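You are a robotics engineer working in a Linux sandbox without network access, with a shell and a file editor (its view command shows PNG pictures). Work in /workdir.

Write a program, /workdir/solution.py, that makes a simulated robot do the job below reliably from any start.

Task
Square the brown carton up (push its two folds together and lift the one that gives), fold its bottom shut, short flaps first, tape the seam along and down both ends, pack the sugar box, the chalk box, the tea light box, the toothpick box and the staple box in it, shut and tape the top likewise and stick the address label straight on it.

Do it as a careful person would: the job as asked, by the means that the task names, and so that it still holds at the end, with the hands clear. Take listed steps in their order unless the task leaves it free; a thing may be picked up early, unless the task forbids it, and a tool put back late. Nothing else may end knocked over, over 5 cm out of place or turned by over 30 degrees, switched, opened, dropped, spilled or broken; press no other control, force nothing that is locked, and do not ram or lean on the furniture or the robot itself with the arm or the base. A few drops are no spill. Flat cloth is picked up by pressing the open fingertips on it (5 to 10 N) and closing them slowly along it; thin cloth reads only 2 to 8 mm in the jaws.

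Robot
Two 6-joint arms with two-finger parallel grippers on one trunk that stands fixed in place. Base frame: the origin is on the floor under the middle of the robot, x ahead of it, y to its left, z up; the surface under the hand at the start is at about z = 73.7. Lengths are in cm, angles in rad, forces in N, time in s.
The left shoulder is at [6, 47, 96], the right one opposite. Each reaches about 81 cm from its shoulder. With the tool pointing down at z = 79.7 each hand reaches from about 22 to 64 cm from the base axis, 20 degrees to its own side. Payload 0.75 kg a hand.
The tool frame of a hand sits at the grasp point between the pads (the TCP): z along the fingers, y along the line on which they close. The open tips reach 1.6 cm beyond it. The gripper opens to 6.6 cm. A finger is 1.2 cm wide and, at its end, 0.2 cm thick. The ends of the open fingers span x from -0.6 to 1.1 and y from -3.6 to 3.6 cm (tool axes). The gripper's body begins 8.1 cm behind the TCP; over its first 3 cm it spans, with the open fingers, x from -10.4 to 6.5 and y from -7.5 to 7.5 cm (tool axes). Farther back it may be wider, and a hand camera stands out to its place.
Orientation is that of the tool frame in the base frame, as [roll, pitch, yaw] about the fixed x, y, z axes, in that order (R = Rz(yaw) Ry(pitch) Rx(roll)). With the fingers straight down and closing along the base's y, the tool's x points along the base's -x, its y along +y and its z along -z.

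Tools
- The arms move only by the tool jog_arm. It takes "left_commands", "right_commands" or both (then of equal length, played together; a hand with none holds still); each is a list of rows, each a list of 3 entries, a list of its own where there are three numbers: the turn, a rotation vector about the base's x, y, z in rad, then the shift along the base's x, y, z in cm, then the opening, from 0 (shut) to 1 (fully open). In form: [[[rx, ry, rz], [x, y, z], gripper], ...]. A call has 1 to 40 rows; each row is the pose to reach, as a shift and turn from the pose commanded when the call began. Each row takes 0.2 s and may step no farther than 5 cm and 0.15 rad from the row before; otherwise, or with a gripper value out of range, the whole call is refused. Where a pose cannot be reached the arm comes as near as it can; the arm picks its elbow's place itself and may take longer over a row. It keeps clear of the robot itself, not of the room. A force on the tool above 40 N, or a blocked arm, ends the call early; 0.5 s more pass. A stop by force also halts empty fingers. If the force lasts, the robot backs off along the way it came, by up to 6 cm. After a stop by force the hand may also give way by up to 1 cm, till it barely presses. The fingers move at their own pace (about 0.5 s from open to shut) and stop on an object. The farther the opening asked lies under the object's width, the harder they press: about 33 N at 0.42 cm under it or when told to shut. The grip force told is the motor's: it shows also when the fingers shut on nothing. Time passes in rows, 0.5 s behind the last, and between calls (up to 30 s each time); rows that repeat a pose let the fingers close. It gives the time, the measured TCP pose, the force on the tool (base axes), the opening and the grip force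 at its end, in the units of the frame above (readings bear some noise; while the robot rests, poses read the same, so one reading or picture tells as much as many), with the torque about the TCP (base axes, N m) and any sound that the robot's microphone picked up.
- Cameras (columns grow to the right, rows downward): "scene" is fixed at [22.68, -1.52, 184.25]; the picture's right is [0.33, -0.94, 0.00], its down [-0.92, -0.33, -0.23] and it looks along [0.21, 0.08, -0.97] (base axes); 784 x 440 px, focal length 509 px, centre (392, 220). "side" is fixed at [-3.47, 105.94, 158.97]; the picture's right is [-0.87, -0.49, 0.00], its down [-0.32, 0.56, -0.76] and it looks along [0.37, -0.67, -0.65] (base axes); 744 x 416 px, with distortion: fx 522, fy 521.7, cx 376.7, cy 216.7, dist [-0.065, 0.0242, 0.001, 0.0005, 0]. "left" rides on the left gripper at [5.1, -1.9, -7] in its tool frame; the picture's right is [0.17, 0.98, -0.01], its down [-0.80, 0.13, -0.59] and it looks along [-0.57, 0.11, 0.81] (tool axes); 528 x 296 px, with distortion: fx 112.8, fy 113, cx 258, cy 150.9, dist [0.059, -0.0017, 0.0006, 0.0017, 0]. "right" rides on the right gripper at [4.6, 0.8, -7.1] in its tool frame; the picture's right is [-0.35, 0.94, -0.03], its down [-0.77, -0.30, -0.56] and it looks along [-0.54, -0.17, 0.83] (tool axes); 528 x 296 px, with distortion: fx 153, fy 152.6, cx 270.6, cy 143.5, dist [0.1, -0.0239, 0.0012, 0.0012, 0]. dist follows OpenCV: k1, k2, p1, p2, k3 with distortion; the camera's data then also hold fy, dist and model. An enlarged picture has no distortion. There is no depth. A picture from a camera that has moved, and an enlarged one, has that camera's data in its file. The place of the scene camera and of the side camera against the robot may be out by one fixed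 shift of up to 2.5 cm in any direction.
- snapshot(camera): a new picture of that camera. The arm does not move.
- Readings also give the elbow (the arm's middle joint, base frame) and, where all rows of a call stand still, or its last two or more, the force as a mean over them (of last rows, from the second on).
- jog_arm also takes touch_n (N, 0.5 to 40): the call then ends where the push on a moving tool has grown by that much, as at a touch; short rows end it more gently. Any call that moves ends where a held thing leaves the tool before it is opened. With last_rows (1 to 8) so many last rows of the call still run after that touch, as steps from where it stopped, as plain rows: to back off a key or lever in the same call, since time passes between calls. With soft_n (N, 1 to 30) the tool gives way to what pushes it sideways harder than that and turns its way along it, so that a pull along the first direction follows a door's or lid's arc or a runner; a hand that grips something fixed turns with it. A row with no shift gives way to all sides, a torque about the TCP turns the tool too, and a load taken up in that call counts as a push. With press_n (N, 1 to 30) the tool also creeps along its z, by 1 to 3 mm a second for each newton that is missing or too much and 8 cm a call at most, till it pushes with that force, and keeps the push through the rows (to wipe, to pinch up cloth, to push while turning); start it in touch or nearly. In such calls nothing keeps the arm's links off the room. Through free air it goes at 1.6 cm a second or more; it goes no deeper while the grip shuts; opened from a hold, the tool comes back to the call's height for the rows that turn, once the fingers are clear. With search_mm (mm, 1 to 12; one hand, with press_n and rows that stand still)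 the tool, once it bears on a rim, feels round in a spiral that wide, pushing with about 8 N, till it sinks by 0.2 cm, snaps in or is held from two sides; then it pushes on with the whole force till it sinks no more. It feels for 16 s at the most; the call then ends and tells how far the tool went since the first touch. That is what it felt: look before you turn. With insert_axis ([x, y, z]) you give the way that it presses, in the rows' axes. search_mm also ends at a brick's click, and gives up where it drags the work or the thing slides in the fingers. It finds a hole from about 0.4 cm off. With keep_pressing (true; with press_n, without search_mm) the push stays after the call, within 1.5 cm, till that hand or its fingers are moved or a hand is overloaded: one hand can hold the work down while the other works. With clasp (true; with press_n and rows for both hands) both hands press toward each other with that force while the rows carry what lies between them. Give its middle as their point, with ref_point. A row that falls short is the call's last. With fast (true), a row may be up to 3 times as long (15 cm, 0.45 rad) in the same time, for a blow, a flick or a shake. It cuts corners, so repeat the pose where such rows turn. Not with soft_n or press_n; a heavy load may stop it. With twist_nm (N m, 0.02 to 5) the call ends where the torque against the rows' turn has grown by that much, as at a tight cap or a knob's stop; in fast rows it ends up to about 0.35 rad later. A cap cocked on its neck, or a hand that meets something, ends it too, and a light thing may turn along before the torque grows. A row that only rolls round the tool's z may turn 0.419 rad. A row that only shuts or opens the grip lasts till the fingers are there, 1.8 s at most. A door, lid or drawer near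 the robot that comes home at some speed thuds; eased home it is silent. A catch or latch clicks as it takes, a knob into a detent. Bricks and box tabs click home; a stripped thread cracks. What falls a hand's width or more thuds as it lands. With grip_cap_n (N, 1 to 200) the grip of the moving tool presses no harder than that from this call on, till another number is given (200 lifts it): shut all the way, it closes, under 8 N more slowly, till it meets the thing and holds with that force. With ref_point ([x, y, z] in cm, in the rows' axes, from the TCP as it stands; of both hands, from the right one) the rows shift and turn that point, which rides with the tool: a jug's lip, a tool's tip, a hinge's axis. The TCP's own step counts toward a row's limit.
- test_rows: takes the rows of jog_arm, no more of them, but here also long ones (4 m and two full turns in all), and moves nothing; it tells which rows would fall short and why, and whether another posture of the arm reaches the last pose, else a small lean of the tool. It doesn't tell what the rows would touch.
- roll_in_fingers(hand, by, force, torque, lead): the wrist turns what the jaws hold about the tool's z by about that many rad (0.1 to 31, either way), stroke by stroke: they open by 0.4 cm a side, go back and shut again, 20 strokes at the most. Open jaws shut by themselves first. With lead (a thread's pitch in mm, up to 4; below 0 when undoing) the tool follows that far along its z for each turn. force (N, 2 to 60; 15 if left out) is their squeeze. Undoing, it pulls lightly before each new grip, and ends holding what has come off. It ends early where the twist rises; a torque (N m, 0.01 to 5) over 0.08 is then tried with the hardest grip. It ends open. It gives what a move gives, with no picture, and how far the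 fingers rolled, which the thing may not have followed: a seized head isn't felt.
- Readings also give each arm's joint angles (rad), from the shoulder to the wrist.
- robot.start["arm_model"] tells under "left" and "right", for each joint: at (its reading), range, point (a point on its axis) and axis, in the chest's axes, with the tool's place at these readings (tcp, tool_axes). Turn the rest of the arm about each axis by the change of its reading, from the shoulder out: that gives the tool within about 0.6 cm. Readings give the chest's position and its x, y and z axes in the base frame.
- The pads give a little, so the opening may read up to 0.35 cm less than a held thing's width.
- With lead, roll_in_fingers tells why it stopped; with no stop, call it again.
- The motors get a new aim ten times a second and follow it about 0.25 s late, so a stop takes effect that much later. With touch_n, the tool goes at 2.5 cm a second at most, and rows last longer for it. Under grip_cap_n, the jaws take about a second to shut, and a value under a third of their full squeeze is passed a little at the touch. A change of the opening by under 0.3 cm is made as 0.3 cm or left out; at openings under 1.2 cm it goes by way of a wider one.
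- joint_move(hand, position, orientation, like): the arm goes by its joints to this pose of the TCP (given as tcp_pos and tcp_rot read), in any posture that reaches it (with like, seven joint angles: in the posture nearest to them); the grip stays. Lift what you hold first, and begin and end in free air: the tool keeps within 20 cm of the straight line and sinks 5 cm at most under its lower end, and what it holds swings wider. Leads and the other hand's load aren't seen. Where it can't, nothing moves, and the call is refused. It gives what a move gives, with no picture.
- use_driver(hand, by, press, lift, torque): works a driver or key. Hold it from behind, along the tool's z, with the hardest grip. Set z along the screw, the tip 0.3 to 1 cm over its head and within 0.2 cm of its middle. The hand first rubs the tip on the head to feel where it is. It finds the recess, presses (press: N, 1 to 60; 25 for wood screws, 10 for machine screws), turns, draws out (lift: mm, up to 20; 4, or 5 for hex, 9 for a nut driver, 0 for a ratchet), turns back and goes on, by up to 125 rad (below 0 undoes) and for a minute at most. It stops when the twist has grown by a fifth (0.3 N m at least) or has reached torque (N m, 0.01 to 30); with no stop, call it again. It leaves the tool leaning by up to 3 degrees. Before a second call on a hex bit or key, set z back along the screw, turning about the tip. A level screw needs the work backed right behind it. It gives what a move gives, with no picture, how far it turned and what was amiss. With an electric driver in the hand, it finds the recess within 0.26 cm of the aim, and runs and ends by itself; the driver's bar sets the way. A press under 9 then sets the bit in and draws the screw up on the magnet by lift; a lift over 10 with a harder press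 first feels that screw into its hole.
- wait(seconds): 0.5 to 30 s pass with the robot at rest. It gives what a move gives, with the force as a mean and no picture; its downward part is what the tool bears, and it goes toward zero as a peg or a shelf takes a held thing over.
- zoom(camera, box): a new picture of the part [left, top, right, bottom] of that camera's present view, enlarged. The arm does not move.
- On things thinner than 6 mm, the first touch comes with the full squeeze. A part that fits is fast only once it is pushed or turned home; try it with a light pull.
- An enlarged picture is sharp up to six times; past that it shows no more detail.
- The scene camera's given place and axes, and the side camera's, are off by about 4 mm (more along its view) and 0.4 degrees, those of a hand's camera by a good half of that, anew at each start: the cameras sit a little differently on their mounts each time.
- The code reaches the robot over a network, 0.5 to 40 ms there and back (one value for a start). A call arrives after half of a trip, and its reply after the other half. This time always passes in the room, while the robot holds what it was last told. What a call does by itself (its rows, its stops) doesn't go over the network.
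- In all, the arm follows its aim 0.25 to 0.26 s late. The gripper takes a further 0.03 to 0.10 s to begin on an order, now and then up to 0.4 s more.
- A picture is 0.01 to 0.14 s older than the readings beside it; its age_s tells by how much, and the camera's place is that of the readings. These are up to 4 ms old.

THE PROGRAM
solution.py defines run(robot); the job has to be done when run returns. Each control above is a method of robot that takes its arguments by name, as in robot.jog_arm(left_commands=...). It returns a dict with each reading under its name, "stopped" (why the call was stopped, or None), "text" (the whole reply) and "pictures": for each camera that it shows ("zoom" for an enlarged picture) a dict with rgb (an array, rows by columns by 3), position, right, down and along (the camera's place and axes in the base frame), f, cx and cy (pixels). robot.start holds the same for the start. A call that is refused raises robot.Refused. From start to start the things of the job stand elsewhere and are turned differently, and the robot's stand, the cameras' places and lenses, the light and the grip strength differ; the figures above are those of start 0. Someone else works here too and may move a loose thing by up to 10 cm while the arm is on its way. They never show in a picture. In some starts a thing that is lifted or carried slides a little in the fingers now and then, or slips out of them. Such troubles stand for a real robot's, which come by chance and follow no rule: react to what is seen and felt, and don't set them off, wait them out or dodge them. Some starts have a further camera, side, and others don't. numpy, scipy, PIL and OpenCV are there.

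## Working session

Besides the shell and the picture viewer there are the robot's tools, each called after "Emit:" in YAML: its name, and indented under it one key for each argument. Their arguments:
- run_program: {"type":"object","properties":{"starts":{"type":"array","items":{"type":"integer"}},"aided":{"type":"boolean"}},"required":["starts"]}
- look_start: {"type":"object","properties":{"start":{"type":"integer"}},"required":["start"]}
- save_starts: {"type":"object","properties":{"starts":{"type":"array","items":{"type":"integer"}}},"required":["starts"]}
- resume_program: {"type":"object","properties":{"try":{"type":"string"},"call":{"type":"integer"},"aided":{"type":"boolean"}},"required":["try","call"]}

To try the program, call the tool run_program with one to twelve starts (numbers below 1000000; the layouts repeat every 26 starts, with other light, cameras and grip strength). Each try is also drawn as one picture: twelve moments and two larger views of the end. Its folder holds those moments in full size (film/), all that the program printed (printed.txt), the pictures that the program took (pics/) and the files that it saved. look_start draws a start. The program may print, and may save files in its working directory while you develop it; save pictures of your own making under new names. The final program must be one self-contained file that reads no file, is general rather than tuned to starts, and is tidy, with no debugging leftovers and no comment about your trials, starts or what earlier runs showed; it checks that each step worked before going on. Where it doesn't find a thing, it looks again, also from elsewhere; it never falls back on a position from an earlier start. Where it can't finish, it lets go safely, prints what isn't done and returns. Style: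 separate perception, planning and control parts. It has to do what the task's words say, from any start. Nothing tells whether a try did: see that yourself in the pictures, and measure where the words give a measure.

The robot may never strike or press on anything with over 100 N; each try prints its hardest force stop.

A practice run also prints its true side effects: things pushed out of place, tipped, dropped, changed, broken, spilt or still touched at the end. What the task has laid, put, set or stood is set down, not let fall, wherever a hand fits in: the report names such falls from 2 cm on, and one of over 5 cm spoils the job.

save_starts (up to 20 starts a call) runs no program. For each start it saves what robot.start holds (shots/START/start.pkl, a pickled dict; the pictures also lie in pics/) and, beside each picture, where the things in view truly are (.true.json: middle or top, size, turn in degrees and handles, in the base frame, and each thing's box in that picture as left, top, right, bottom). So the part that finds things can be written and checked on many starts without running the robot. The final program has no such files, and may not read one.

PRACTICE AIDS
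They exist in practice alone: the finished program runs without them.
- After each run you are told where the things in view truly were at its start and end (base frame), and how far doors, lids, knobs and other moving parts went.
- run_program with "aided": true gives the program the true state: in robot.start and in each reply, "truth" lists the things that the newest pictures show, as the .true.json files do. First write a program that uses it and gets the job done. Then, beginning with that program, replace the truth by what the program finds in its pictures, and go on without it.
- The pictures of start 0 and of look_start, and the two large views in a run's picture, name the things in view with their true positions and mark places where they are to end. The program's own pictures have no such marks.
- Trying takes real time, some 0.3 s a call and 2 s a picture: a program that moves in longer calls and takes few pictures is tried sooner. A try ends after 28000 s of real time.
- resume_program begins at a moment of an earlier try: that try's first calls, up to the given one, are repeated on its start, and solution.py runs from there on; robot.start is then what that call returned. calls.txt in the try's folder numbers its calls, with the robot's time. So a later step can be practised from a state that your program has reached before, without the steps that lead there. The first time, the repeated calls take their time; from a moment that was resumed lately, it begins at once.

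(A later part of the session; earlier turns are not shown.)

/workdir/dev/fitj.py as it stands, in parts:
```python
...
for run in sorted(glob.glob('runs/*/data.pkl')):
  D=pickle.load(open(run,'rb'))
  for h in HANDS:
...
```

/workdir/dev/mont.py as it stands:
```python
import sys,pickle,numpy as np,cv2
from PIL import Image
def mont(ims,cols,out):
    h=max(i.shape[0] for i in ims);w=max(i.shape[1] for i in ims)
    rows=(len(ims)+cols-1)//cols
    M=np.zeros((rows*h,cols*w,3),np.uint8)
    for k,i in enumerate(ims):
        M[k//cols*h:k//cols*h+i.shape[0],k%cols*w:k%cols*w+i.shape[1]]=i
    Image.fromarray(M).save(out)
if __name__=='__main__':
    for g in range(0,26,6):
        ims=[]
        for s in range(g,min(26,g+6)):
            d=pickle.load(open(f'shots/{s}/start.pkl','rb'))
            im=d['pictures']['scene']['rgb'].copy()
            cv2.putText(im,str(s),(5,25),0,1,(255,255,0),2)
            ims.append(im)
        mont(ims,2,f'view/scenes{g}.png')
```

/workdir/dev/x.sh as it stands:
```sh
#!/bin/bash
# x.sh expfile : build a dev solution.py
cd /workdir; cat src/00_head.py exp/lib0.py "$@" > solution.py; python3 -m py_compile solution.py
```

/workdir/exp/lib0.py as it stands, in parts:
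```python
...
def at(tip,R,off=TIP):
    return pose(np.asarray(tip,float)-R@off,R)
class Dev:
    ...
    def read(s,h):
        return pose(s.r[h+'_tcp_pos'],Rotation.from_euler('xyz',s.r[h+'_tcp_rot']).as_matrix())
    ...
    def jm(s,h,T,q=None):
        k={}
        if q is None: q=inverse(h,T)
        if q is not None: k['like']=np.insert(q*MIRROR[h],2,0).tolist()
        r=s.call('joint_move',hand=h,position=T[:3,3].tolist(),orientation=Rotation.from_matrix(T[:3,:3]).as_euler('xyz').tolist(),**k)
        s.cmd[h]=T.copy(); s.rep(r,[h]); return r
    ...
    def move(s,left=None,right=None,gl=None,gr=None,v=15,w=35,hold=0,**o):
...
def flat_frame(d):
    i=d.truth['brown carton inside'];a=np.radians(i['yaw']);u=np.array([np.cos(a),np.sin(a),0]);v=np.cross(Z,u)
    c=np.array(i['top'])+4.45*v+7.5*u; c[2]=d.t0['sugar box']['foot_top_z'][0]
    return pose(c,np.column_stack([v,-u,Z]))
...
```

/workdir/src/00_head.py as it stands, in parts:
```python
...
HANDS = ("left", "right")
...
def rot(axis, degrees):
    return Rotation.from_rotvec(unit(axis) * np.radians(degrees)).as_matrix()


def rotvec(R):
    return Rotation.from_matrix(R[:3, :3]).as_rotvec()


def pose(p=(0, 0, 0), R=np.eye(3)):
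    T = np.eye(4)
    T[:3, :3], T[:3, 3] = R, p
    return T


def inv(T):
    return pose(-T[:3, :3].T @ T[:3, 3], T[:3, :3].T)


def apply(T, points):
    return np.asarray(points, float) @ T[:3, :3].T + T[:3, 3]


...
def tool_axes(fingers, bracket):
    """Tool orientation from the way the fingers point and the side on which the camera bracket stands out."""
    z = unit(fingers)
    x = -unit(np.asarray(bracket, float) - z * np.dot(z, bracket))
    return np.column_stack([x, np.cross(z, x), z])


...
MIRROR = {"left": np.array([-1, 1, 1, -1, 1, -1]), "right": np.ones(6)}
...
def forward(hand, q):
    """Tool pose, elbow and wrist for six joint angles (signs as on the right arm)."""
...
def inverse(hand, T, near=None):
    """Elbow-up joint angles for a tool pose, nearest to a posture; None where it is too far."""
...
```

View /workdir/view/a.png

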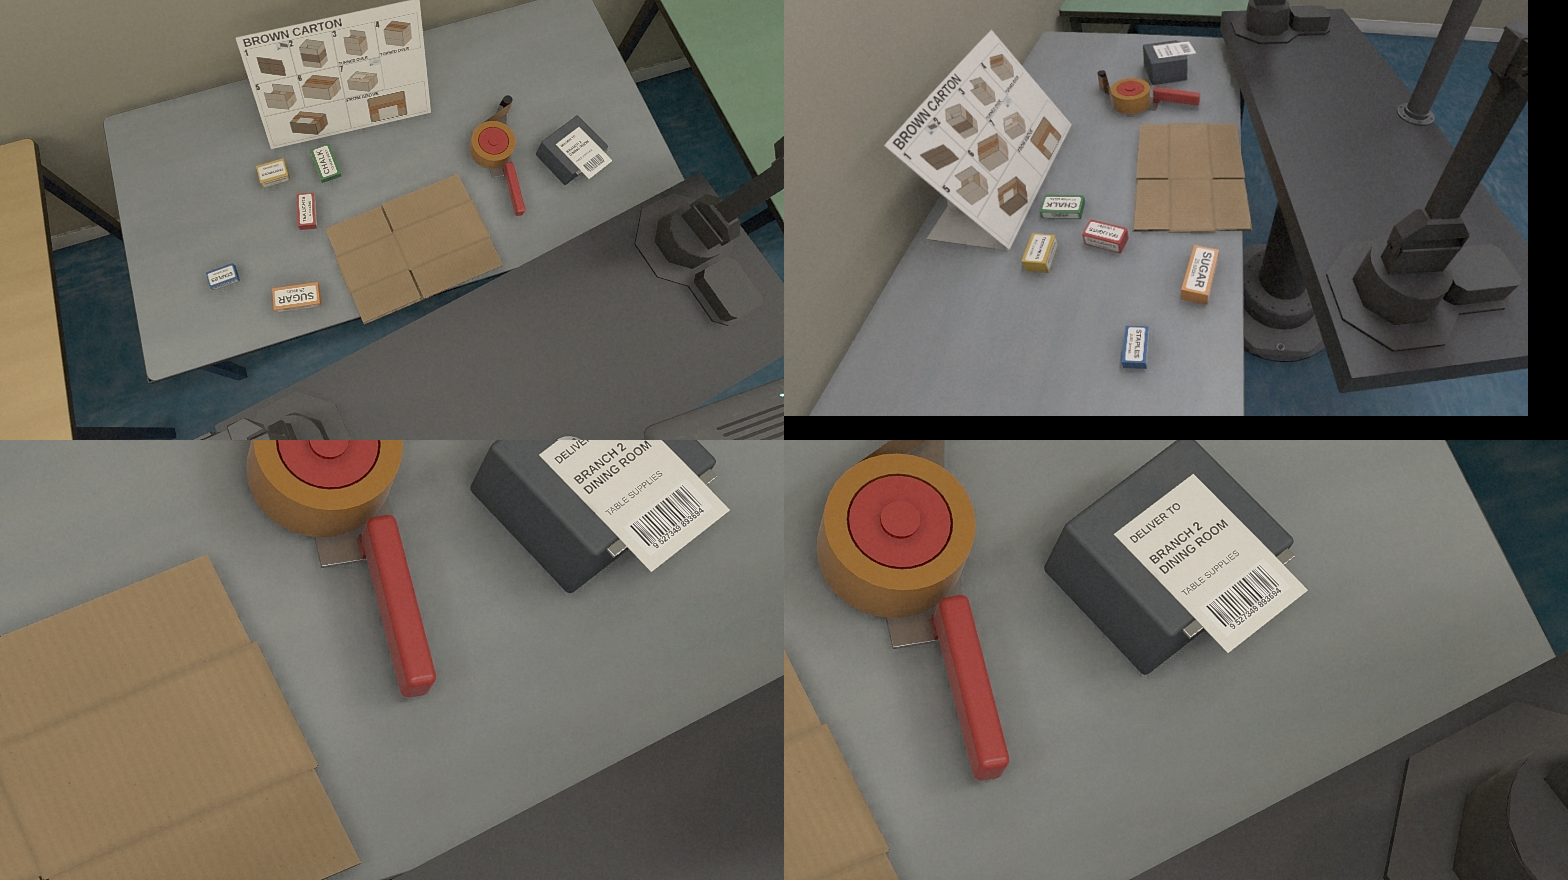

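```bash
cd /workdir && sed -i "s/  D=pickle.load(open(run,'rb'))/  D=pickle.load(open(run,'rb')); bad=[i for i,x in enumerate(D) if 'reach' in x['r']['text']]; print(bad, D[bad[0]]['r']['right_joint angles']); D=D[:bad[0]]/" dev/fitj.py && python3 dev/fitj.py
```

```text
[18, 19, 20, 22] [0.668, 0.023, 0.0, 2.183, 0.791, 0.061, -0.38]
runs/014_start3/data.pkl left
 j 0 mrad pos 1.9+-2.1 neg -3.6+-3.5 k [-16.06  -0.12] res 0.49
 j 1 mrad pos -5.2+-5.8 neg -25.1+-7.8 k [25.6   0.15] res 0.64
 j 2 mrad pos 2.2+-4.5 neg -15.1+-7.2 k [113.25   0.69] res 0.99
 j 3 mrad pos 1.7+-4.0 neg -8.8+-2.9 k [-3.99 -0.03] res 0.21
 j 4 mrad pos 1.4+-5.4 neg -2.3+-2.0 k [-39.31   0.03] res 0.97
 j 5 mrad pos 3.7+-5.6 neg -4.3+-5.1 k [-3.63  0.  ] res 0.03
runs/014_start3/data.pkl right
 j 0 mrad pos 2.6+-2.9 neg -1.7+-3.5 k [-41.74  -0.02] res 0.35
 j 1 mrad pos -6.0+-3.0 neg -21.4+-4.1 k [36.14  0.32] res 0.54
 j 2 mrad pos 0.2+-3.3 neg -15.4+-2.5 k [114.1    0.55] res 0.61
 j 3 mrad pos 5.8+-4.3 neg -1.1+-4.6 k [-1.16  0.02] res 0.14
 j 4 mrad pos 2.7+-2.6 neg -7.9+-4.0 k [32.22 -0.18] res 0.70
 j 5 mrad pos 2.4+-3.3 neg -0.9+-6.1 k [ 2.89 -0.01] res 0.04
[[  25   26   30   31   31   31   32   33   33   35   36   37   38   38   42   42   51   53]
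 [ -52  -72   -6   16   57   26  -75  -33   62   58    6  114   56   24   74   64  210  254]
 [ -16  -20  -24   -2   -8   -3  -27  -23   -1   -5  -17   -2   -8   -9   -8  -11   -5   -7]
 [  93    5  -60   -7   78   13  153    3  -72   27   -7  -88  -89   15 -158   47 -366 -415]
 [  -4    1  -12   -9    1    3    6  -11  -18    1  -10  -18  -14    2  -11   -2  -17  -16]]
[18, 19, 20, 21] [0.675, 0.03, 0.0, 2.175, 0.621, 0.061, -0.208]
runs/014_start8/data.pkl left
 j 0 mrad pos 4.1+-2.0 neg -2.6+-5.0 k [-0.49 -0.08] res 0.49
 j 1 mrad pos -7.6+-7.3 neg -24.1+-7.2 k [25.4   0.08] res 0.50
 j 2 mrad pos 1.9+-3.6 neg -12.6+-8.9 k [76.61  0.26] res 1.15
 j 3 mrad pos 1.8+-2.0 neg -11.4+-2.6 k [13.83 -0.01] res 0.18
 j 4 mrad pos 0.5+-6.6 neg -3.3+-3.5 k [ 8.7  -0.02] res 0.92
 j 5 mrad pos 2.0+-4.3 neg -1.9+-4.0 k [-2.31  0.  ] res 0.02
runs/014_start8/data.pkl right
 j 0 mrad pos 0.4+-2.5 neg -4.5+-5.8 k [-7.3  -0.14] res 0.33
 j 1 mrad pos -4.1+-4.1 neg -19.4+-3.8 k [24.25  0.1 ] res 0.62
 j 2 mrad pos -2.0+-4.3 neg -13.8+-7.0 k [107.16   0.61] res 0.71
 j 3 mrad pos 9.6+-5.4 neg 1.9+-4.5 k [-8.63  0.01] res 0.20
 j 4 mrad pos 3.0+-3.8 neg -3.6+-3.6 k [-10.53  -0.12] res 0.66
 j 5 mrad pos -0.6+-3.6 neg -3.8+-8.0 k [-1.65 -0.01] res 0.03
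[[  25   25   30   31   31   31   32   33   33   35   36   37   38   38   41   42   51   53]
 [ -52  -72   -6   16   57   26  -75  -33   62   58    6  114   56   24   74   64  210  254]
 [ -16  -16  -24   -4   -4    2  -22  -24   -1   -5  -19  -11   -6  -12   -4   -2    0   -3]
 [  93    5  -60   -7   78   13  153    3  -72   27   -7  -88  -89   15 -158   47 -366 -415]
 [ -10   -1  -14   -9    0   -2    1  -11  -15    3   -9   -1   -8    6  -16   -3  -25  -16]]
```

```bash
cd /workdir && cat > dev/fith.py <<'E'
import sys,pickle,glob
exec(open('/workdir/src/00_head.py').read())
np.set_printoptions(precision=2,suppress=True,linewidth=170)
import itertools
def proj(pic,C,P):
    p=apply(inv(C),P)
    K=np.array([[pic['f'],0,pic['cx']],[0,pic.get('fy',pic['f']),pic['cy']],[0,0,1]])
    return cv2.projectPoints(p,np.zeros(3),np.zeros(3),K,np.array(pic.get('dist',[0]*5),float))[0][:,0]
for run in ('runs/014_start8','runs/014_start3'):
  for h in HANDS:
    print(run,h)
    for f in sorted(glob.glob(run+'/v*_c_%s.pkl'%h))[:9]:
        pic,r,tr=pickle.load(open(f,'rb'))
        C=pose(pic['position'],np.column_stack([pic['right'],pic['down'],pic['along']]))
        T=pose(r[h+'_tcp_pos'],Rotation.from_euler('xyz',r[h+'_tcp_rot']).as_matrix())
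        H,W=pic['rgb'].shape[:2]
        obs=[]
        for n,t in tr.items():
            if (n.endswith('box') or n=='address label') and 'box' in t:
                b=t['box']
                if b[0]<=1 or b[1]<=1 or b[2]>=W-2 or b[3]>=H-2: continue
                P=np.array(list(itertools.product([-.5,.5],repeat=3)))*t['size']@rot(Z,t['yaw']).T+t['centre']
                obs.append((P,np.array(b,float)))
        def res(x):
            D=T@pose(x[:3],Rotation.from_rotvec(x[3:]).as_matrix())@inv(T)
            o=[]
            for P,b in obs:
                uv=proj(pic,D@C,P); o+=list(np.r_[uv.min(0),uv.max(0)]-b)
            return np.r_[o,x[:3]*0.3]
        if len(obs)<3: print('  few',len(obs)); continue
        s=optimize.least_squares(res,np.zeros(6),loss='soft_l1')
        print('  n',len(obs),'rms0 %.1f rms %.1f'%(np.std(res(np.zeros(6))),np.std(s.fun)),'dp',T[:3,:3]@s.x[:3],'dR tool',np.degrees(s.x[3:]),'q',np.delete(r[h+'_joint angles'],2)*MIRROR[h])
E
python3 dev/fith.py; python3 -c "
import pickle
pic,r,tr=pickle.load(open('/workdir/runs/014_start8/v001_c_left.pkl','rb'))
print({k:v for k,v in pic.items() if k!='rgb'}); print(tr.get('sugar box'))"
```

```text
runs/014_start8 left
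  few 0
  few 0
  few 0
  few 0
  few 0
  few 0
  few 0
  few 0
  few 0
runs/014_start8 right
  few 0
  few 0
  few 0
  few 0
  few 0
  few 0
  few 0
  few 0
  few 0
runs/014_start3 left
  few 0
  few 0
  few 0
  few 0
  few 0
  few 0
  few 0
  few 0
  few 0
runs/014_start3 right
  few 0
  few 0
  few 0
  few 0
  few 0
  few 0
  few 0
  few 0
  few 0
{'position': array([32.91, 29.44, 95.51]), 'right': array([0.7139, 0.6987, 0.0474]), 'down': array([ 0.3635, -0.4276,  0.8276]), 'along': array([ 0.5985, -0.5736, -0.5593]), 'f': 180.9, 'cx': 264.6, 'cy': 142.7, 'fy': 180.9, 'dist': array([ 0.1   , -0.0358, -0.0007, -0.0006,  0.    ]), 'model': 'radial', 'age_s': 0.107}
{'name': 'sugar box', 'centre': [36.2, 35.0, 75.0], 'size': [10.5, 5.0, 3.6], 'yaw': 71.0, 'tilt': 0, 'foot_top_z': [73.2, 76.8]}
```

```bash
cd /workdir && cat > dev/ov.py <<'E'
import sys,pickle,glob,itertools
sys.path.insert(0,'/workdir/dev')
from mont import mont
exec(open('/workdir/src/00_head.py').read())
def proj(pic,P):
    C=pose(pic['position'],np.column_stack([pic['right'],pic['down'],pic['along']]))
    p=apply(inv(C),P)
    if (p[:,2]<0.3*np.hypot(p[:,0],p[:,1])).any(): return None
    K=np.array([[pic['f'],0,pic['cx']],[0,pic.get('fy',pic['f']),pic['cy']],[0,0,1]])
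    return cv2.projectPoints(p,np.zeros(3),np.zeros(3),K,np.array(pic.get('dist',[0]*5),float))[0][:,0]
ims=[]
for f in sys.argv[1:]:
    pic,r,tr=pickle.load(open(f,'rb'))
    im=np.ascontiguousarray((255*(pic['rgb']/255.)**0.7).astype(np.uint8))
    for n,t in tr.items():
        if n.endswith('box') or n=='address label':
            P=np.array([[-.5,-.5,.5],[.5,-.5,.5],[.5,.5,.5],[-.5,.5,.5]])*t['size']@rot(Z,t['yaw']).T+t['centre']
            uv=proj(pic,P)
            if uv is not None: cv2.polylines(im,[uv.round().astype(np.int32)],True,(255,0,255),1)
    ims.append(im)
mont(ims,3,'/workdir/view/a.png')
E
python3 dev/ov.py runs/014_start8/v00{1,2,5,6}_c*.pkl runs/014_start8/v01{3,4}_c*.pkl runs/014_start3/v00{1,2,5,6}_c*.pkl runs/014_start3/v01{3,4}_c*.pkl
```

```text
(no output)
```

View /workdir/view/a.png

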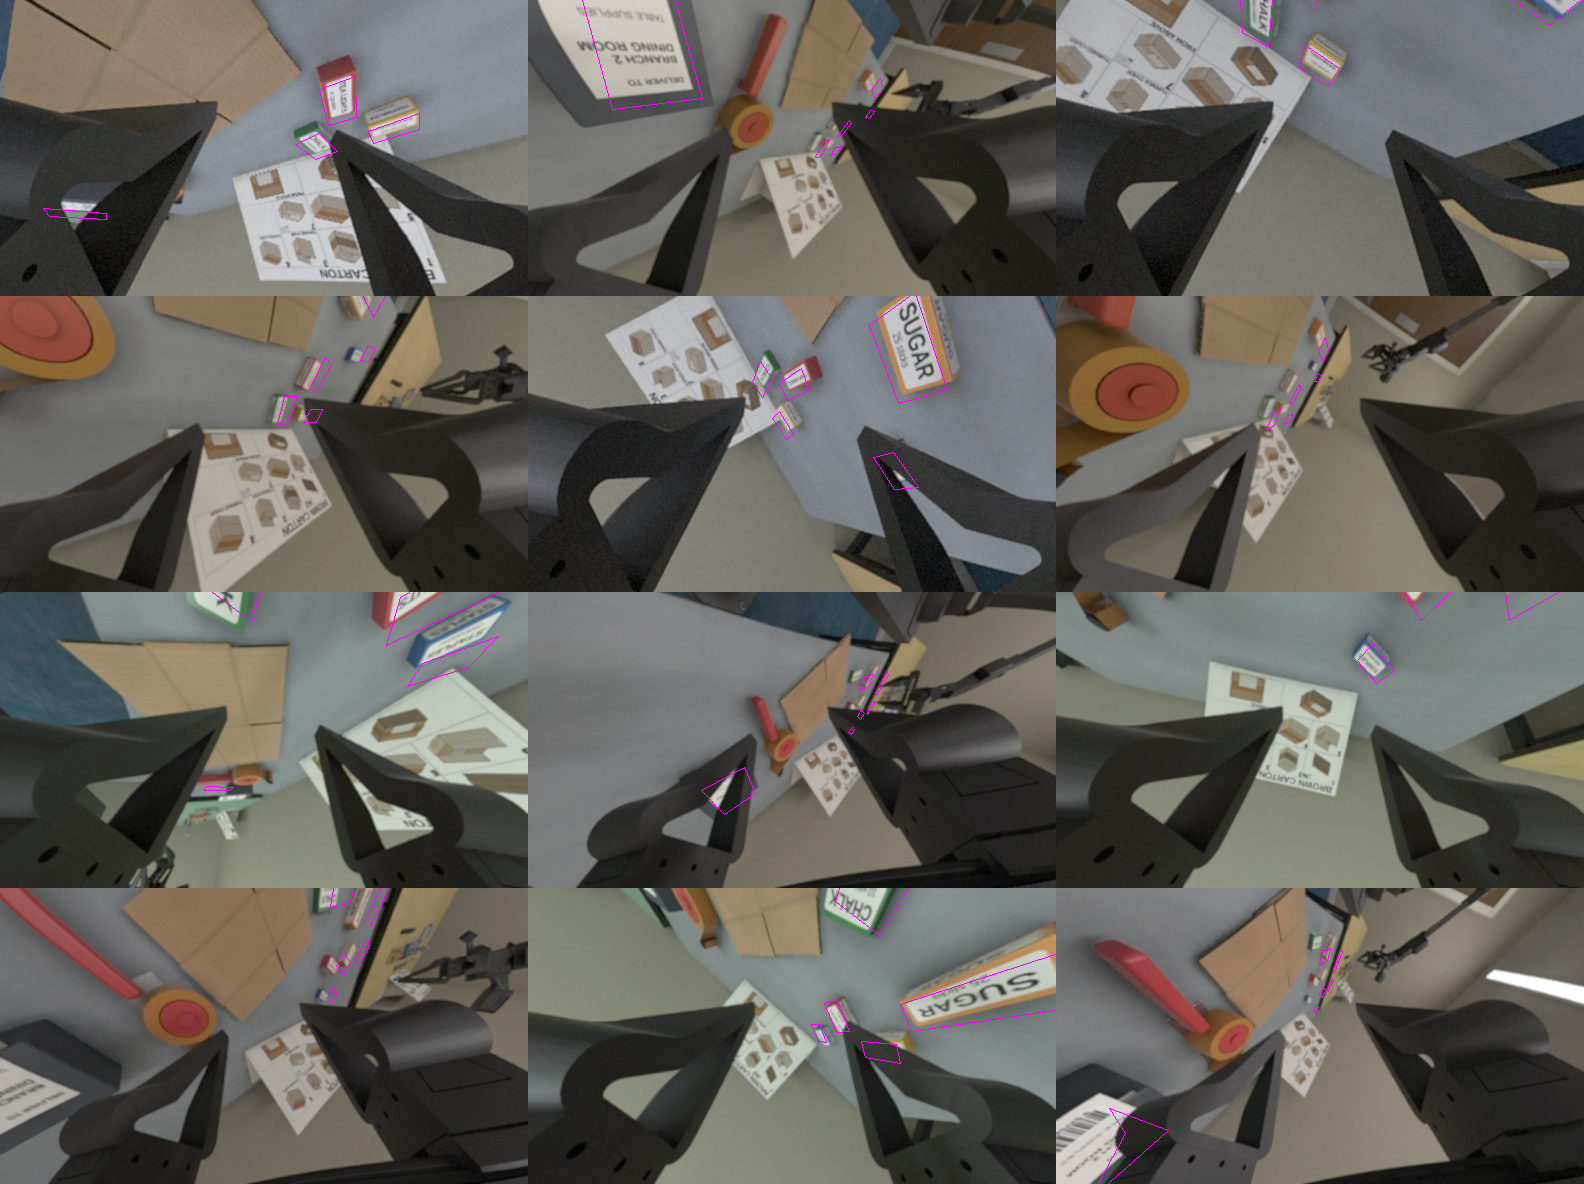

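```bash
cd /workdir && cat exp/e7.py exp/e8.py exp/e2.py; python3 - <<'E'
import pickle
r=pickle.load(open('/workdir/runs/014_start8/data.pkl','rb'))[3]['r']
print(r['text']); print(r.keys())
E
```

```text
def run(robot):
    d=Dev(robot,'/workdir/runs/009_start8/ck_6.pkl')
    F=d.v['F']
    RL=rot(X,-30)@tool_axes(-Z,X); RR=rot(X,30)@tool_axes(-Z,X)
    L=lambda y,z,R=RL:F@at([0,y,z],R)
    Rr=lambda y,z,R=RR:F@at([0,y,z],R)
    settle(d,tol=0.08,n=5,left=L(18.5,0.35),right=Rr(-18.5,0.65))
    settle(d,tol=0.08,n=2,left=L(17.8,0.35),right=Rr(-17.8,0.65))
    d.see('near',apply(F,[0,-18,2]),14,('side',))
    d.ck('near')
    for f,z in ((8,0),(15,2.0),(22,0),(30,0)):
        d.move(d.cmd['left'],pose(Z*z)@d.cmd['right'],hold=8,v=3,press_n=f,clasp=True)
        d.see('push',apply(F,[0,-18,2]),14,('side',)); carton(d)
        d.ck('p')
        if d.truth['brown carton left wall']['now']>4: return
def run(robot):
    d=Dev(robot,'/workdir/runs/011_start8/ck_20.pkl')
    F=d.v['F']
    for f,z in ((22,2.0),(22,1.5),(15,1.5)):
        d.move(d.cmd['left'],pose(Z*z)@d.cmd['right'],hold=3,v=2,press_n=f,clasp=True)
        d.see('push',apply(F,[0,0,5]),45,('scene',)); carton(d)
        d.ck('p')
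    th0=d.truth['brown carton left wall']['now']
    if th0<8: return
    c=np.array(d.truth['brown carton right wall']['pivot']); log(c)
    C=d.cmd['right']
    for th in (30,45,60,75,90,105):
        Rm=rot(F[:3,0],-(th-th0))
        tip=apply(C,TIP); tip=c+Rm@(tip-c)*0.93
        d.move(right=at(tip,rot(F[:3,0],th*0.3)@C[:3,:3]),v=4)
        d.see('th%d'%th,apply(F,[0,0,5]),45,('scene',)); carton(d)
        d.ck('th')
def run(robot):
    d=Dev(robot)
    d.jm('left',pose([15,75,105],tool_axes(-Z,Y)))
    d.jm('right',pose([30,-30,100],tool_axes(-Z,X)))
    d.see('start',None,30,('right',))
    g=d.truth['red tape gun']; log(g); d.v['g']=g
    hc=np.array(g['handles'][0]); a=np.radians(g['yaw']+4)
    ax=np.array([np.cos(a),np.sin(a),0])
    R=tool_axes(-Z+0.4*ax,ax)
    p=hc+ax*2.5
    d.go('right',at(p+[0,0,6],R),g=0.8)
    d.go('right',at(p+[0,0,0.2],R),v=10)
    d.ck('open')
    d.go('right',g=0,hold=4)
    for k in range(5):
        d.by('right',Z*4.5+ax*(0.5+k*0.7),v=5)
        d.see('up',p+[7,0,12],45,('side',)); log(d.fresh.get('red tape gun'))
    d.call('wait',seconds=5)
    d.see('up',p+[7,0,12],45,('side',)); log(d.fresh.get('red tape gun'))
    d.ck('lifted')
clock: 15.3
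left_tcp_pos: [48.44, 34.09, 92.58]
left_tcp_rot: [3.093, 0.689, 1.476]
left_force: [5.9, 0.5, -1.6]
left_mean force: [5.89, 0.12, -1.31]
left_torque: [-0.05, 0.05, -0.05]
left_opening: 6.6
left_finger_force: 0.1
left_joint angles: [0.003, 0.36, 0.0, 1.696, 0.749, 1.211, -1.965]
left_elbow: [22.11, 46.91, 122.0]
right_tcp_pos: [35.44, -25.28, 101.64]
right_tcp_rot: [2.204, 0.494, -3.122]
right_force: [3.0, 1.7, -0.3]
right_mean force: [3.73, 1.51, 0.03]
right_torque: [-0.08, -0.04, -0.07]
right_opening: 6.6
right_finger_force: 0.1
right_joint angles: [0.225, -0.244, 0.0, 2.32, 1.248, 0.881, -0.822]
right_elbow: [4.5, -47.31, 126.51]
left joints allow a turn about the tool's z of: [1.047, -4.887]
right joints allow a turn about the tool's z of: [3.84, -2.094]
chest position: [-0.02, 0.01, 96.0]
chest axes: [[1.0, 0.0, 0.0], [0.0, 1.0, 0.0], [0.0, 0.0, 1.0]]
dict_keys(['stopped', 'text', 'clock', 'left_tcp_pos', 'left_tcp_rot', 'left_force', 'left_mean force', 'left_torque', 'left_opening', 'left_finger_force', 'left_joint angles', 'left_elbow', 'right_tcp_pos', 'right_tcp_rot', 'right_force', 'right_mean force', 'right_torque', 'right_opening', 'right_finger_force', 'right_joint angles', 'right_elbow', "left joints allow a turn about the tool's z of", "right joints allow a turn about the tool's z of", 'chest position', 'chest axes'])
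```

```bash
cd /workdir && cat > exp/e11.py <<'E'
def run(robot):
    d=Dev(robot); data=[]
    F=flat_frame(d); z0=F[2,3]
    def rec(tag): data.append(dict(tag=tag,cmd=dict(d.cmd),r={k:v for k,v in d.r.items() if k not in('pictures','truth')}))
    P={'left':apply(F,[0,13,0.8]),'right':apply(F,[0,-13,0.8])}
    R={h:tool_axes([0.1,-s*0.15,-1],[1,0,0]) for h,s in (('left',1),('right',-1))}
    for h in ('right','left'): d.jm(h,at(P[h]+8*Z,R[h]))
    def go(o,tag):
        d.move(**{h:at(P[h]+np.array(o)*[1,s,1],R[h]) for h,s in (('left',1),('right',-1))},v=4,hold=5); rec(tag)
    go([0,0,3],'free')
    for z in (0.5,0,-0.7,-1.4,-2.0): go([0,0,z],'z')
    for o in ([.8,.6],[1.6,1.2],[0,0],[-.8,-.6],[-1.6,-1.2],[0,0],[.6,-.8],[-.6,.8],[0,0]): go(o+[-2],'lat')
    for z in (-1.4,-0.7,0,0.7,1.4,3): go([0,0,z],'up')
    pickle.dump(data,open('data.pkl','wb'))
E
dev/x.sh exp/e11.py
```

```text
(no output)
```

Emit:
run_program:
  starts: [8,0]
  aided: true

```text
start 8: the program ran to its end; ended at 39 s after 23 calls; force stops 12, the hardest at 55 N; side effects: none; picture: runs/015_start8/film.png
truly, at the start (base frame, cm): brown carton middle [35.6, 12.9, 73.4], turned -95.0 degrees; sugar box middle [36.2, 35.0, 75.0], turned 71.0 degrees; brown carton inside top [31.1, 13.2, 81.0], turned -95.0 degrees; chalk box middle [64.1, 14.6, 74.3], turned -6.0 degrees; tea light box middle [54.4, 24.1, 74.9], turned -22.0 degrees; toothpick box middle [67.4, 27.3, 74.9], turned 80.0 degrees; staple box middle [48.9, 48.4, 74.5], turned 83.0 degrees; address label middle [35.0, -40.8, 80.7], turned -79.0 degrees; brown carton back bottom flap middle [25.5, -1.4, 74.3], turned to 0.0 degrees (shut 90.0, open 0.0); brown carton back wall middle [34.4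, -2.1, 74.3], turned to 178.0 degrees (shut 90.0, open 0.0); brown carton front bottom flap middle [26.7, 13.6, 73.4], turned to 0.0 degrees (shut 90.0, open 0.0); brown carton back top flap middle [43.3, -2.8, 74.3], turned to 0.0 degrees (shut 90.0, open 0.0); brown carton left bottom flap middle [27.3, 16.5, 74.0], turned to 0.0 degrees (shut 90.0, open 0.0); brown carton left wall middle [35.8, 15.9, 74.0], turned to 2.0 degrees (shut 90.0, open 0.0); brown carton front top flap middle [44.4, 12.2, 73.4], turned to 0.0 degrees (shut 90.0, open 0.0); brown carton left top flap middle [44.3, 15.2, 74.0], turned to 0.0 degrees (shut 90.0, open 0.0)
truly, at the end (base frame, cm): brown carton middle [36.2, 12.7, 73.4], turned -95.0 degrees; sugar box middle [36.2, 35.0, 75.0], turned 71.0 degrees; brown carton inside top [31.8, 13.1, 81.0], turned -95.0 degrees; chalk box middle [64.1, 14.6, 74.3], turned -6.0 degrees; tea light box middle [54.4, 24.1, 74.9], turned -22.0 degrees; toothpick box middle [67.4, 27.3, 74.9], turned 80.0 degrees; staple box middle [48.9, 48.4, 74.5], turned 83.0 degrees; address label middle [35.0, -40.8, 80.7], turned -79.0 degrees; brown carton left wall middle [36.5, 15.7, 74.0], turned to 2.0 degrees (shut 90.0, open 0.0); brown carton back wall middle [34.8, -2.3, 74.3], turned to 178.0 degrees (shut 90.0, open 0.0); brown carton left bottom flap middle [28.0, 16.4, 74.0], turned to -0.0 degrees (shut 90.0, open 0.0); brown carton left top flap middle [45.0, 14.9, 74.0], turned to 0.0 degrees (shut 90.0, open 0.0); brown carton back bottom flap middle [26.0, -1.5, 74.3], turned to 0.0 degrees (shut 90.0, open 0.0); brown carton front bottom flap middle [27.4, 13.5, 73.4], turned to 0.2 degrees (shut 90.0, open 0.0); brown carton back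 top flap middle [43.7, -3.1, 74.3], turned to 0.0 degrees (shut 90.0, open 0.0); brown carton front top flap middle [45.1, 11.8, 73.4], turned to 0.1 degrees (shut 90.0, open 0.0)
truly, parts that move: brown carton back bottom flap turns from 90 (shut) to 0 (open) degrees: 0 at the start, 0 to 0 on the way, 0 at the end; brown carton back wall turns from 90 (shut) to 0 (open) degrees: 178 at the start, 178 to 178 on the way, 178 at the end; brown carton front bottom flap turns from 90 (shut) to 0 (open) degrees: 0 at the start, 0 to 0.2 on the way, 0.2 at the end; brown carton back top flap turns from 90 (shut) to 0 (open) degrees: 0 at the start, 0 to 0 on the way, 0 at the end; brown carton left bottom flap turns from 90 (shut) to 0 (open) degrees: 0 at the start, 0 to 0 on the way, -0 at the end; brown carton left wall turns from 90 (shut) to 0 (open) degrees: 2 at the start, 2 to 2 on the way, 2 at the end; brown carton front top flap turns from 90 (shut) to 0 (open) degrees: 0 at the start, 0 to 0.1 on the way, 0.1 at the end; brown carton left top flap turns from 90 (shut) to 0 (open) degrees: 0 at the start, 0 to 0 on the way, 0 at the end

start 0: the program ran to its end; ended at 42 s after 23 calls; force stops 9, the hardest at 49 N; side effects: none; picture: runs/015_start0/film.png
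truly, at the start (base frame, cm): sugar box middle [33.9, 26.1, 75.5], turned 23.0 degrees; brown carton inside top [34.2, 10.9, 81.6], turned -75.0 degrees; chalk box middle [33.9, 38.5, 74.8], turned -164.0 degrees; tea light box middle [56.4, 30.6, 75.4], turned -141.0 degrees; toothpick box middle [51.7, 38.8, 75.4], turned 162.0 degrees; staple box middle [33.5, 50.5, 75.0], turned -70.0 degrees; address label middle [51.0, -40.3, 81.2], turned -72.0 degrees; brown carton front bottom flap middle [29.9, 9.8, 73.9], turned to 0.0 degrees (shut 90.0, open 0.0); brown carton back bottom flap middle [33.8, -4.7, 74.8], turned to 0.0 degrees (shut 90.0, open 0.0); brown carton left bottom flap middle [29.5, 12.8, 74.5], turned to 0.0 degrees (shut 90.0, open 0.0); brown carton back wall middle [42.3, -2.4, 74.8], turned to 178.0 degrees (shut 90.0, open 0.0); brown carton left wall middle [37.7, 15.0, 74.5], turned to 2.0 degrees (shut 90.0, open 0.0); brown carton front top flap middle [47.1, 14.3, 73.9], turned to 0.0 degrees (shut 90.0, open 0.0); brown carton left top flap middle [45.9, 17.2, 74.5], turned to 0.0 degrees (shut 90.0, open 0.0); brown carton back top flap middle [50.9, -0.1, 74.8], turned to 0.0 degrees (shut 90.0, open 0.0); red tape gun middle [52.9, -22.1, 76.6], turned 6.0 degrees
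truly, at the end (base frame, cm): sugar box middle [33.9, 26.1, 75.5], turned 23.0 degrees; brown carton inside top [34.6, 10.9, 81.6], turned -76.0 degrees; chalk box middle [33.9, 38.5, 74.8], turned -164.0 degrees; tea light box middle [56.4, 30.6, 75.4], turned -141.0 degrees; toothpick box middle [51.7, 38.8, 75.4], turned 162.0 degrees; staple box middle [33.5, 50.5, 75.0], turned -70.0 degrees; address label middle [51.0, -40.3, 81.2], turned -72.0 degrees; brown carton left wall middle [38.2, 15.0, 74.5], turned to 2.0 degrees (shut 90.0, open 0.0); brown carton back wall middle [42.7, -2.5, 74.8], turned to 178.0 degrees (shut 90.0, open 0.0); brown carton left bottom flap middle [30.0, 12.9, 74.5], turned to 0.0 degrees (shut 90.0, open 0.0); brown carton left top flap middle [46.4, 17.1, 74.5], turned to 0.0 degrees (shut 90.0, open 0.0); brown carton back bottom flap middle [34.1, -4.7, 74.8], turned to 0.0 degrees (shut 90.0, open 0.0); brown carton front bottom flap middle [30.3, 9.8, 73.9], turned to 0.1 degrees (shut 90.0, open 0.0); brown carton back top flap middle [51.3, -0.3, 74.8], turned to 0.0 degrees (shut 90.0, open 0.0); brown carton front top flap middle [47.5, 14.3, 73.9], turned to 0.0 degrees (shut 90.0, open 0.0); red tape gun middle [52.9, -22.1, 76.6], turned 6.0 degrees
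truly, parts that move: brown carton front bottom flap turns from 90 (shut) to 0 (open) degrees: 0 at the start, 0 to 0.1 on the way, 0.1 at the end; brown carton back bottom flap turns from 90 (shut) to 0 (open) degrees: 0 at the start, 0 to 0 on the way, 0 at the end; brown carton left bottom flap turns from 90 (shut) to 0 (open) degrees: 0 at the start, 0 to 0 on the way, 0 at the end; brown carton back wall turns from 90 (shut) to 0 (open) degrees: 178 at the start, 178 to 178 on the way, 178 at the end; brown carton left wall turns from 90 (shut) to 0 (open) degrees: 2 at the start, 2 to 2.1 on the way, 2 at the end; brown carton front top flap turns from 90 (shut) to 0 (open) degrees: 0 at the start, 0 to 0 on the way, 0 at the end; brown carton left top flap turns from 90 (shut) to 0 (open) degrees: 0 at the start, 0 to 0 on the way, 0 at the end; brown carton back top flap turns from 90 (shut) to 0 (open) degrees: 0 at the start, 0 to 0 on the way, 0 at the end
```

```bash
cd /workdir && head -24 runs/015_start8/log.txt | cut -c1-230; head -20 runs/015_start0/log.txt | cut -c1-230
```

```text
#1 t2 r p [33.47 -8.21 82.04] e [-0.37 -0.36 -1.56] [-1.6  1.3  0.2] F [3.8, 4.3, -2.3] M [-0.14, 0.04, 0.05] o 6.6 0.1
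#2 t4 l p [36.08 18.7  83.45] e [-0.02  0.17 -0.15] [0.3 0.3 0.1] F [0.5, -2.2, 2.5] M [0.08, 0.05, -0.06] o 6.6 0.1
#3 t6 l p [35.9  18.82 78.42] e [-0.2   0.29 -0.18] [0.2 0.4 0.3] F [0.5, 0.7, 1.4] M [0.09, 0.08, -0.02] o 6.6 0.0
#3 t6 r p [33.67 -8.03 78.33] e [-0.17 -0.18 -0.27] [-0.3  0.3  0.3] F [1.3, 1.5, 1.4] M [-0.15, 0.07, 0.03] o 6.6 0.1
#4 t9 l p [36.03 18.84 76.31] e [-0.07  0.31  0.21] [0.2 0.3 0.3] F [-3.6, 4.6, 15.9] M [0.66, 0.24, 0.0] o 6.6 0.2
#4 t9 r p [33.7  -8.   76.38] e [-0.14 -0.15  0.28] [-0.3  0.4 -0.1] F [-4.6, -6.0, 21.7] M [-0.97, 0.34, -0.09] o 6.6 0.0
#5 t10 l p [36.17 18.85 76.2 ] e [0.07 0.32 0.6 ] [0.1 0.1 0.2] F [-6.8, 6.4, 23.3] M [0.92, 0.36, 0.02] o 6.6 0.0
#5 t10 r p [33.74 -7.98 76.48] e [-0.1  -0.13  0.88] [-0.2  0.3 -0.4] F [-8.1, -12.7, 32.4] M [-1.39, 0.5, -0.19] o 6.6 0.0
#6 t11 l p [36.18 18.86 76.1 ] e [0.08 0.33 1.2 ] [-0.   0.2  0.5] F [-1.2, 0.8, 4.2] M [0.22, 0.0, 0.08] o 6.6 0.1
#6 t11 r p [33.71 -7.98 76.57] e [-0.13 -0.13  1.67] [-0.   0.5 -0.5] F [-2.7, -2.3, 6.1] M [-0.18, -0.01, -0.03] o 6.58 0.1
    stopped in row 2 (right hand): the force on the tool passed its limit at 49 N (the readings are from after the []
#7 t13 l p [36.4  18.91 76.14] e [0.3  0.38 1.94] [-0.3 -0.1  0.8] F [-1.3, 2.0, 7.7] M [0.31, 0.03, 0.04] o 6.6 0.1
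#7 t13 r p [33.87 -7.95 76.6 ] e [ 0.03 -0.1   2.4 ] [ 0.1  0.3 -1. ] F [-1.4, -1.1, 4.6] M [-0.04, -0.03, 0.03] o 6.58 0.1
    stopped in row 4 (right hand): the force on the tool passed its limit at 55 N (the readings are from after the []
#8 t14 l p [36.7  18.91 76.14] e [0.6  0.38 2.54] [-0.6 -0.6  1. ] F [-0.8, 1.5, 7.1] M [0.29, -0.01, -0.01] o 6.6 0.1
#8 t14 r p [33.92 -7.93 76.61] e [ 0.08 -0.08  3.01] [ 0.1  0.1 -1. ] F [-1.1, -0.6, 2.4] M [-0.01, -0.07, 0.03] o 6.58 0.2
    stopped in row 5 (left hand): the force on the tool passed its limit at 50 N (the readings are from after the  []
#9 t15 l p [37.4  19.06 76.17] e [ 0.5  -0.07  2.57] [-0.9 -1.4  1.2] F [1.7, -0.8, 3.4] M [0.17, 0.09, 0.03] o 6.58 0.2
#9 t15 r p [34.5  -7.86 76.67] e [-0.14  0.59  3.07] [ 1.  -0.5 -1.3] F [0.0, 0.0, 1.2] M [0.04, -0.1, 0.03] o 6.55 0.0
    stopped in row 5 (left hand): the force on the tool passed its limit at 49 N (the readings are from after the  []
#10 t17 l p [37.47 19.05 76.18] e [-0.23 -0.68  2.58] [-1.4 -1.1  1. ] F [-1.1, 0.8, 5.2] M [0.23, 0.07, 0.07] o 6.58 0.2
#10 t17 r p [34.52 -7.84 76.67] e [-0.92  1.21  3.07] [ 1.4 -0.3 -0.9] F [-0.8, -1.9, 5.7] M [-0.14, -0.01, 0.0] o 6.58 0.1
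    stopped in row 6 (left hand): the force on the tool passed its limit at 50 N (the readings are from after the  []
#11 t18 l p [37.58 19.04 76.17] e [1.48 0.51 2.57] [-1.5 -1.4  1.1] F [-0.7, 0.7, 5.7] M [0.29, 0.03, 0.02] o 6.6 0.0
#1 t2 r p [43.58 -8.46 82.03] e [-0.32 -0.47 -2.07] [-2.   1.8 -0.2] F [6.3, 6.4, -1.7] M [-0.1, 0.06, 0.02] o 6.61 0.0
#2 t3 l p [37.02 17.74 83.92] e [-0.15  0.14 -0.18] [ 0.4  0.5 -0. ] F [0.3, -1.1, 1.8] M [0.11, 0.04, -0.01] o 6.61 0.1
#3 t6 l p [37.07 17.74 78.94] e [-0.1   0.14 -0.16] [0.3 0.5 0.1] F [0.0, 1.0, 2.4] M [0.11, 0.08, -0.05] o 6.61 0.1
#3 t6 r p [43.82 -8.29 78.72] e [-0.08 -0.3  -0.38] [-0.7  0.6 -0.2] F [0.8, 1.2, 2.1] M [-0.17, 0.08, 0.06] o 6.61 0.0
#4 t8 l p [37.09 17.73 76.66] e [-0.08  0.13  0.06] [0.2 0.4 0.3] F [-1.9, 2.6, 12.1] M [0.48, 0.24, 0.03] o 6.61 0.0
#4 t8 r p [43.9  -8.27 76.69] e [ 0.   -0.28  0.09] [-0.6  0.4 -0.2] F [-0.4, -2.7, 15.2] M [-0.66, 0.3, -0.03] o 6.61 0.0
#5 t10 l p [37.1  17.76 76.47] e [-0.07  0.16  0.37] [0.2 0.4 0.4] F [-5.6, 5.8, 21.0] M [0.84, 0.33, 0.08] o 6.61 0.1
#5 t10 r p [44.01 -8.24 76.82] e [ 0.11 -0.25  0.72] [-0.3  0.3 -0.3] F [-6.0, -8.7, 20.3] M [-0.87, 0.45, -0.06] o 6.61 0.0
#6 t11 l p [37.11 17.73 76.48] e [-0.06  0.13  1.08] [-0.1  0.4  0.6] F [-0.8, 0.7, 6.9] M [0.26, 0.02, 0.05] o 6.61 0.0
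#6 t11 r p [44.11 -8.25 76.85] e [ 0.21 -0.26  1.45] [-0.3  0.2 -0.5] F [-1.8, -2.4, 3.5] M [-0.01, -0.03, -0.01] o 6.59 0.1
    stopped in row 3 (left hand): the force on the tool passed its limit at 47 N (the readings are from after the  []
#7 t13 l p [37.4  17.62 76.5 ] e [0.23 0.02 1.8 ] [-0.5 -0.2  1.5] F [-0.3, 0.6, 6.7] M [0.25, 0.07, 0.07] o 6.61 0.1
#7 t13 r p [44.76 -8.23 76.88] e [ 0.86 -0.24  2.18] [ 0.4 -1.  -0.7] F [-1.4, -0.8, 4.7] M [-0.1, -0.04, 0.0] o 6.59 0.1
    stopped in row 5 (left hand): the force on the tool passed its limit at 42 N (the readings are from after the  []
#8 t14 l p [37.63 17.53 76.53] e [ 0.46 -0.07  2.43] [-1.1 -0.8  1.7] F [1.6, 0.3, 4.4] M [0.11, -0.02, 0.04] o 6.59 0.1
#8 t14 r p [45.18 -8.28 76.92] e [ 1.28 -0.29  2.82] [ 1.1 -1.5 -0.8] F [0.5, -1.2, 4.1] M [-0.07, 0.06, -0.03] o 6.59 0.0
    stopped in row 5 (left hand): the force on the tool passed its limit at 45 N (the readings are from after the  []
#9 t16 l p [37.73 17.52 76.53] e [-0.24 -0.68  2.43] [-1.4 -0.6  1.8] F [0.2, -0.3, 5.0] M [0.2, 0.1, 0.1] o 6.59 0.1
#9 t16 r p [45.34 -8.28 76.94] e [0.64 0.31 2.84] [ 1.2 -1.7 -1. ] F [2.2, 1.5, 3.9] M [-0.22, 0.23, -0.03] o 6.61 0.1
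    stopped in row 5 (left hand): the force on the tool passed its limit at 46 N (the readings are from after the  []
```

```bash
cd /workdir && cat > dev/fitk.py <<'E'
import sys,pickle,glob
exec(open('/workdir/src/00_head.py').read())
np.set_printoptions(precision=2,suppress=True,linewidth=170)
def jac(h,q):
    T0=forward(h,q)[0];J=np.zeros((6,6))
    for j in range(6):
        T=forward(h,q+np.eye(6)[j]*1e-5)[0];J[:3,j]=(T[:3,3]-T0[:3,3])*1e3;J[3:,j]=rotvec(T[:3,:3]@T0[:3,:3].T)*1e5
    return J
for run in sorted(glob.glob('runs/015*/data.pkl')):
  D=pickle.load(open(run,'rb'))
  for h in HANDS:
    print(run,h)
    for x in D[:3]+D[-3:]:
        r=x['r'];q=np.delete(r[h+'_joint angles'],2)*MIRROR[h]
        qc=inverse(h,x['cmd'][h],q)
        print(x['tag'],((qc-q)*1e3).round(1),-jac(h,q).T@np.r_[r.get(h+'_mean force',r[h+'_force']),r[h+'_torque']],bool(r['stopped']))
E
python3 dev/fitk.py
```

```text
runs/015_start0/data.pkl left
free [-1.  -3.5 -0.4  2.8 -7.2 -2.2] [ 0.12  0.79  0.58 -0.02  0.05 -0.05] False
z [ -3.    1.9  -0.3   3.4 -11.4  -1.2] [-0.26  3.65  0.57 -0.12 -0.81  0.02] False
z [ -3.   11.5  -0.3   3.5 -17.1   1. ] [-0.31  6.62  0.59 -0.2  -1.63  0.05] False
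up [ -6.   -5.2  -1.4   1.1  16.7 -13.1] [-0.38  0.71  2.09 -0.06  1.12  0.  ] False
up [ -1.  -11.6  -4.    1.6  15.7  -5. ] [ 0.   -0.58  1.14  0.03  0.82 -0.01] False
up [ -1.  -12.5  -7.4   1.8  13.8  -6.2] [ 0.01 -0.93  0.43  0.05  0.55  0.03] False
runs/015_start0/data.pkl right
free [  2.2  -7.8   2.6   1.  -11.8  -1.3] [ 0.13  0.86  0.39  0.13 -0.11  0.06] False
z [  3.2   2.1   3.1   2.1 -18.   -2.4] [ 0.27  6.34  2.37  0.2  -0.71 -0.01] False
z [  5.2  13.9   3.1   2.5 -23.8  -3.1] [ 0.5   8.42  1.43  0.28 -2.2  -0.04] False
up [10.2  0.2  0.   1.9 15.9 15.8] [0.31 1.86 2.32 0.19 1.16 0.09] False
up [  3.2 -13.2  -5.7   1.3  14.   10.7] [ 0.1  -0.34  1.64  0.08  1.38  0.05] False
up [  2.2 -14.8  -9.4  -0.   13.2   9.7] [ 0.04 -0.91  0.64 -0.    0.88 -0.01] False
runs/015_start8/data.pkl left
free [-1.7 -0.1 -8.6  1.8 -0.3  1.1] [-0.1   0.83  0.67 -0.04  0.1  -0.02] False
z [ -3.7  10.3  -5.8   0.6 -11.2   0.9] [-0.18  4.88  0.3  -0.21 -1.25 -0.03] False
z [ -6.7  19.5  -6.1  -1.7 -15.1  -0.5] [-0.32  7.26  0.15 -0.28 -1.96 -0.02] False
up [-13.7  -6.    3.2   6.5  11.  -25.1] [-0.78  1.08  1.68 -0.23  0.77 -0.05] False
up [ -5.7 -15.3   3.    9.6   8.5 -19.6] [ 0.01 -0.56  1.12  0.02  0.84 -0.01] False
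up [ -5.7 -14.1   0.4  10.8   8.7 -17.9] [-0.16 -0.81  0.63  0.03  0.63  0.05] False
runs/015_start8/data.pkl right
free [ 1.3 -3.4 -5.9 -4.9  0.6  9.2] [-0.04  0.97  0.73  0.03  0.09  0.03] False
z [  1.3   9.4  -3.1  -4.2 -13.9   4.3] [-0.06  7.49  1.23  0.1  -1.77 -0.05] False
z [  1.3  20.7  -3.4  -4.1 -25.   -0.9] [ 0.15 11.3   0.65  0.14 -3.36 -0.13] False
up [ 9.3  6.9 -1.1 11.7 20.6  1.4] [0.82 2.54 2.59 0.29 0.95 0.05] False
up [ 1.3 -8.7 -3.3  9.5 15.4 -5.4] [ 0.05 -0.3   1.02  0.09  0.76  0.06] False
up [  1.3 -13.4  -7.9   9.1  19.6  -4.8] [ 0.01 -0.65  1.04  0.08  0.9   0.06] False
```

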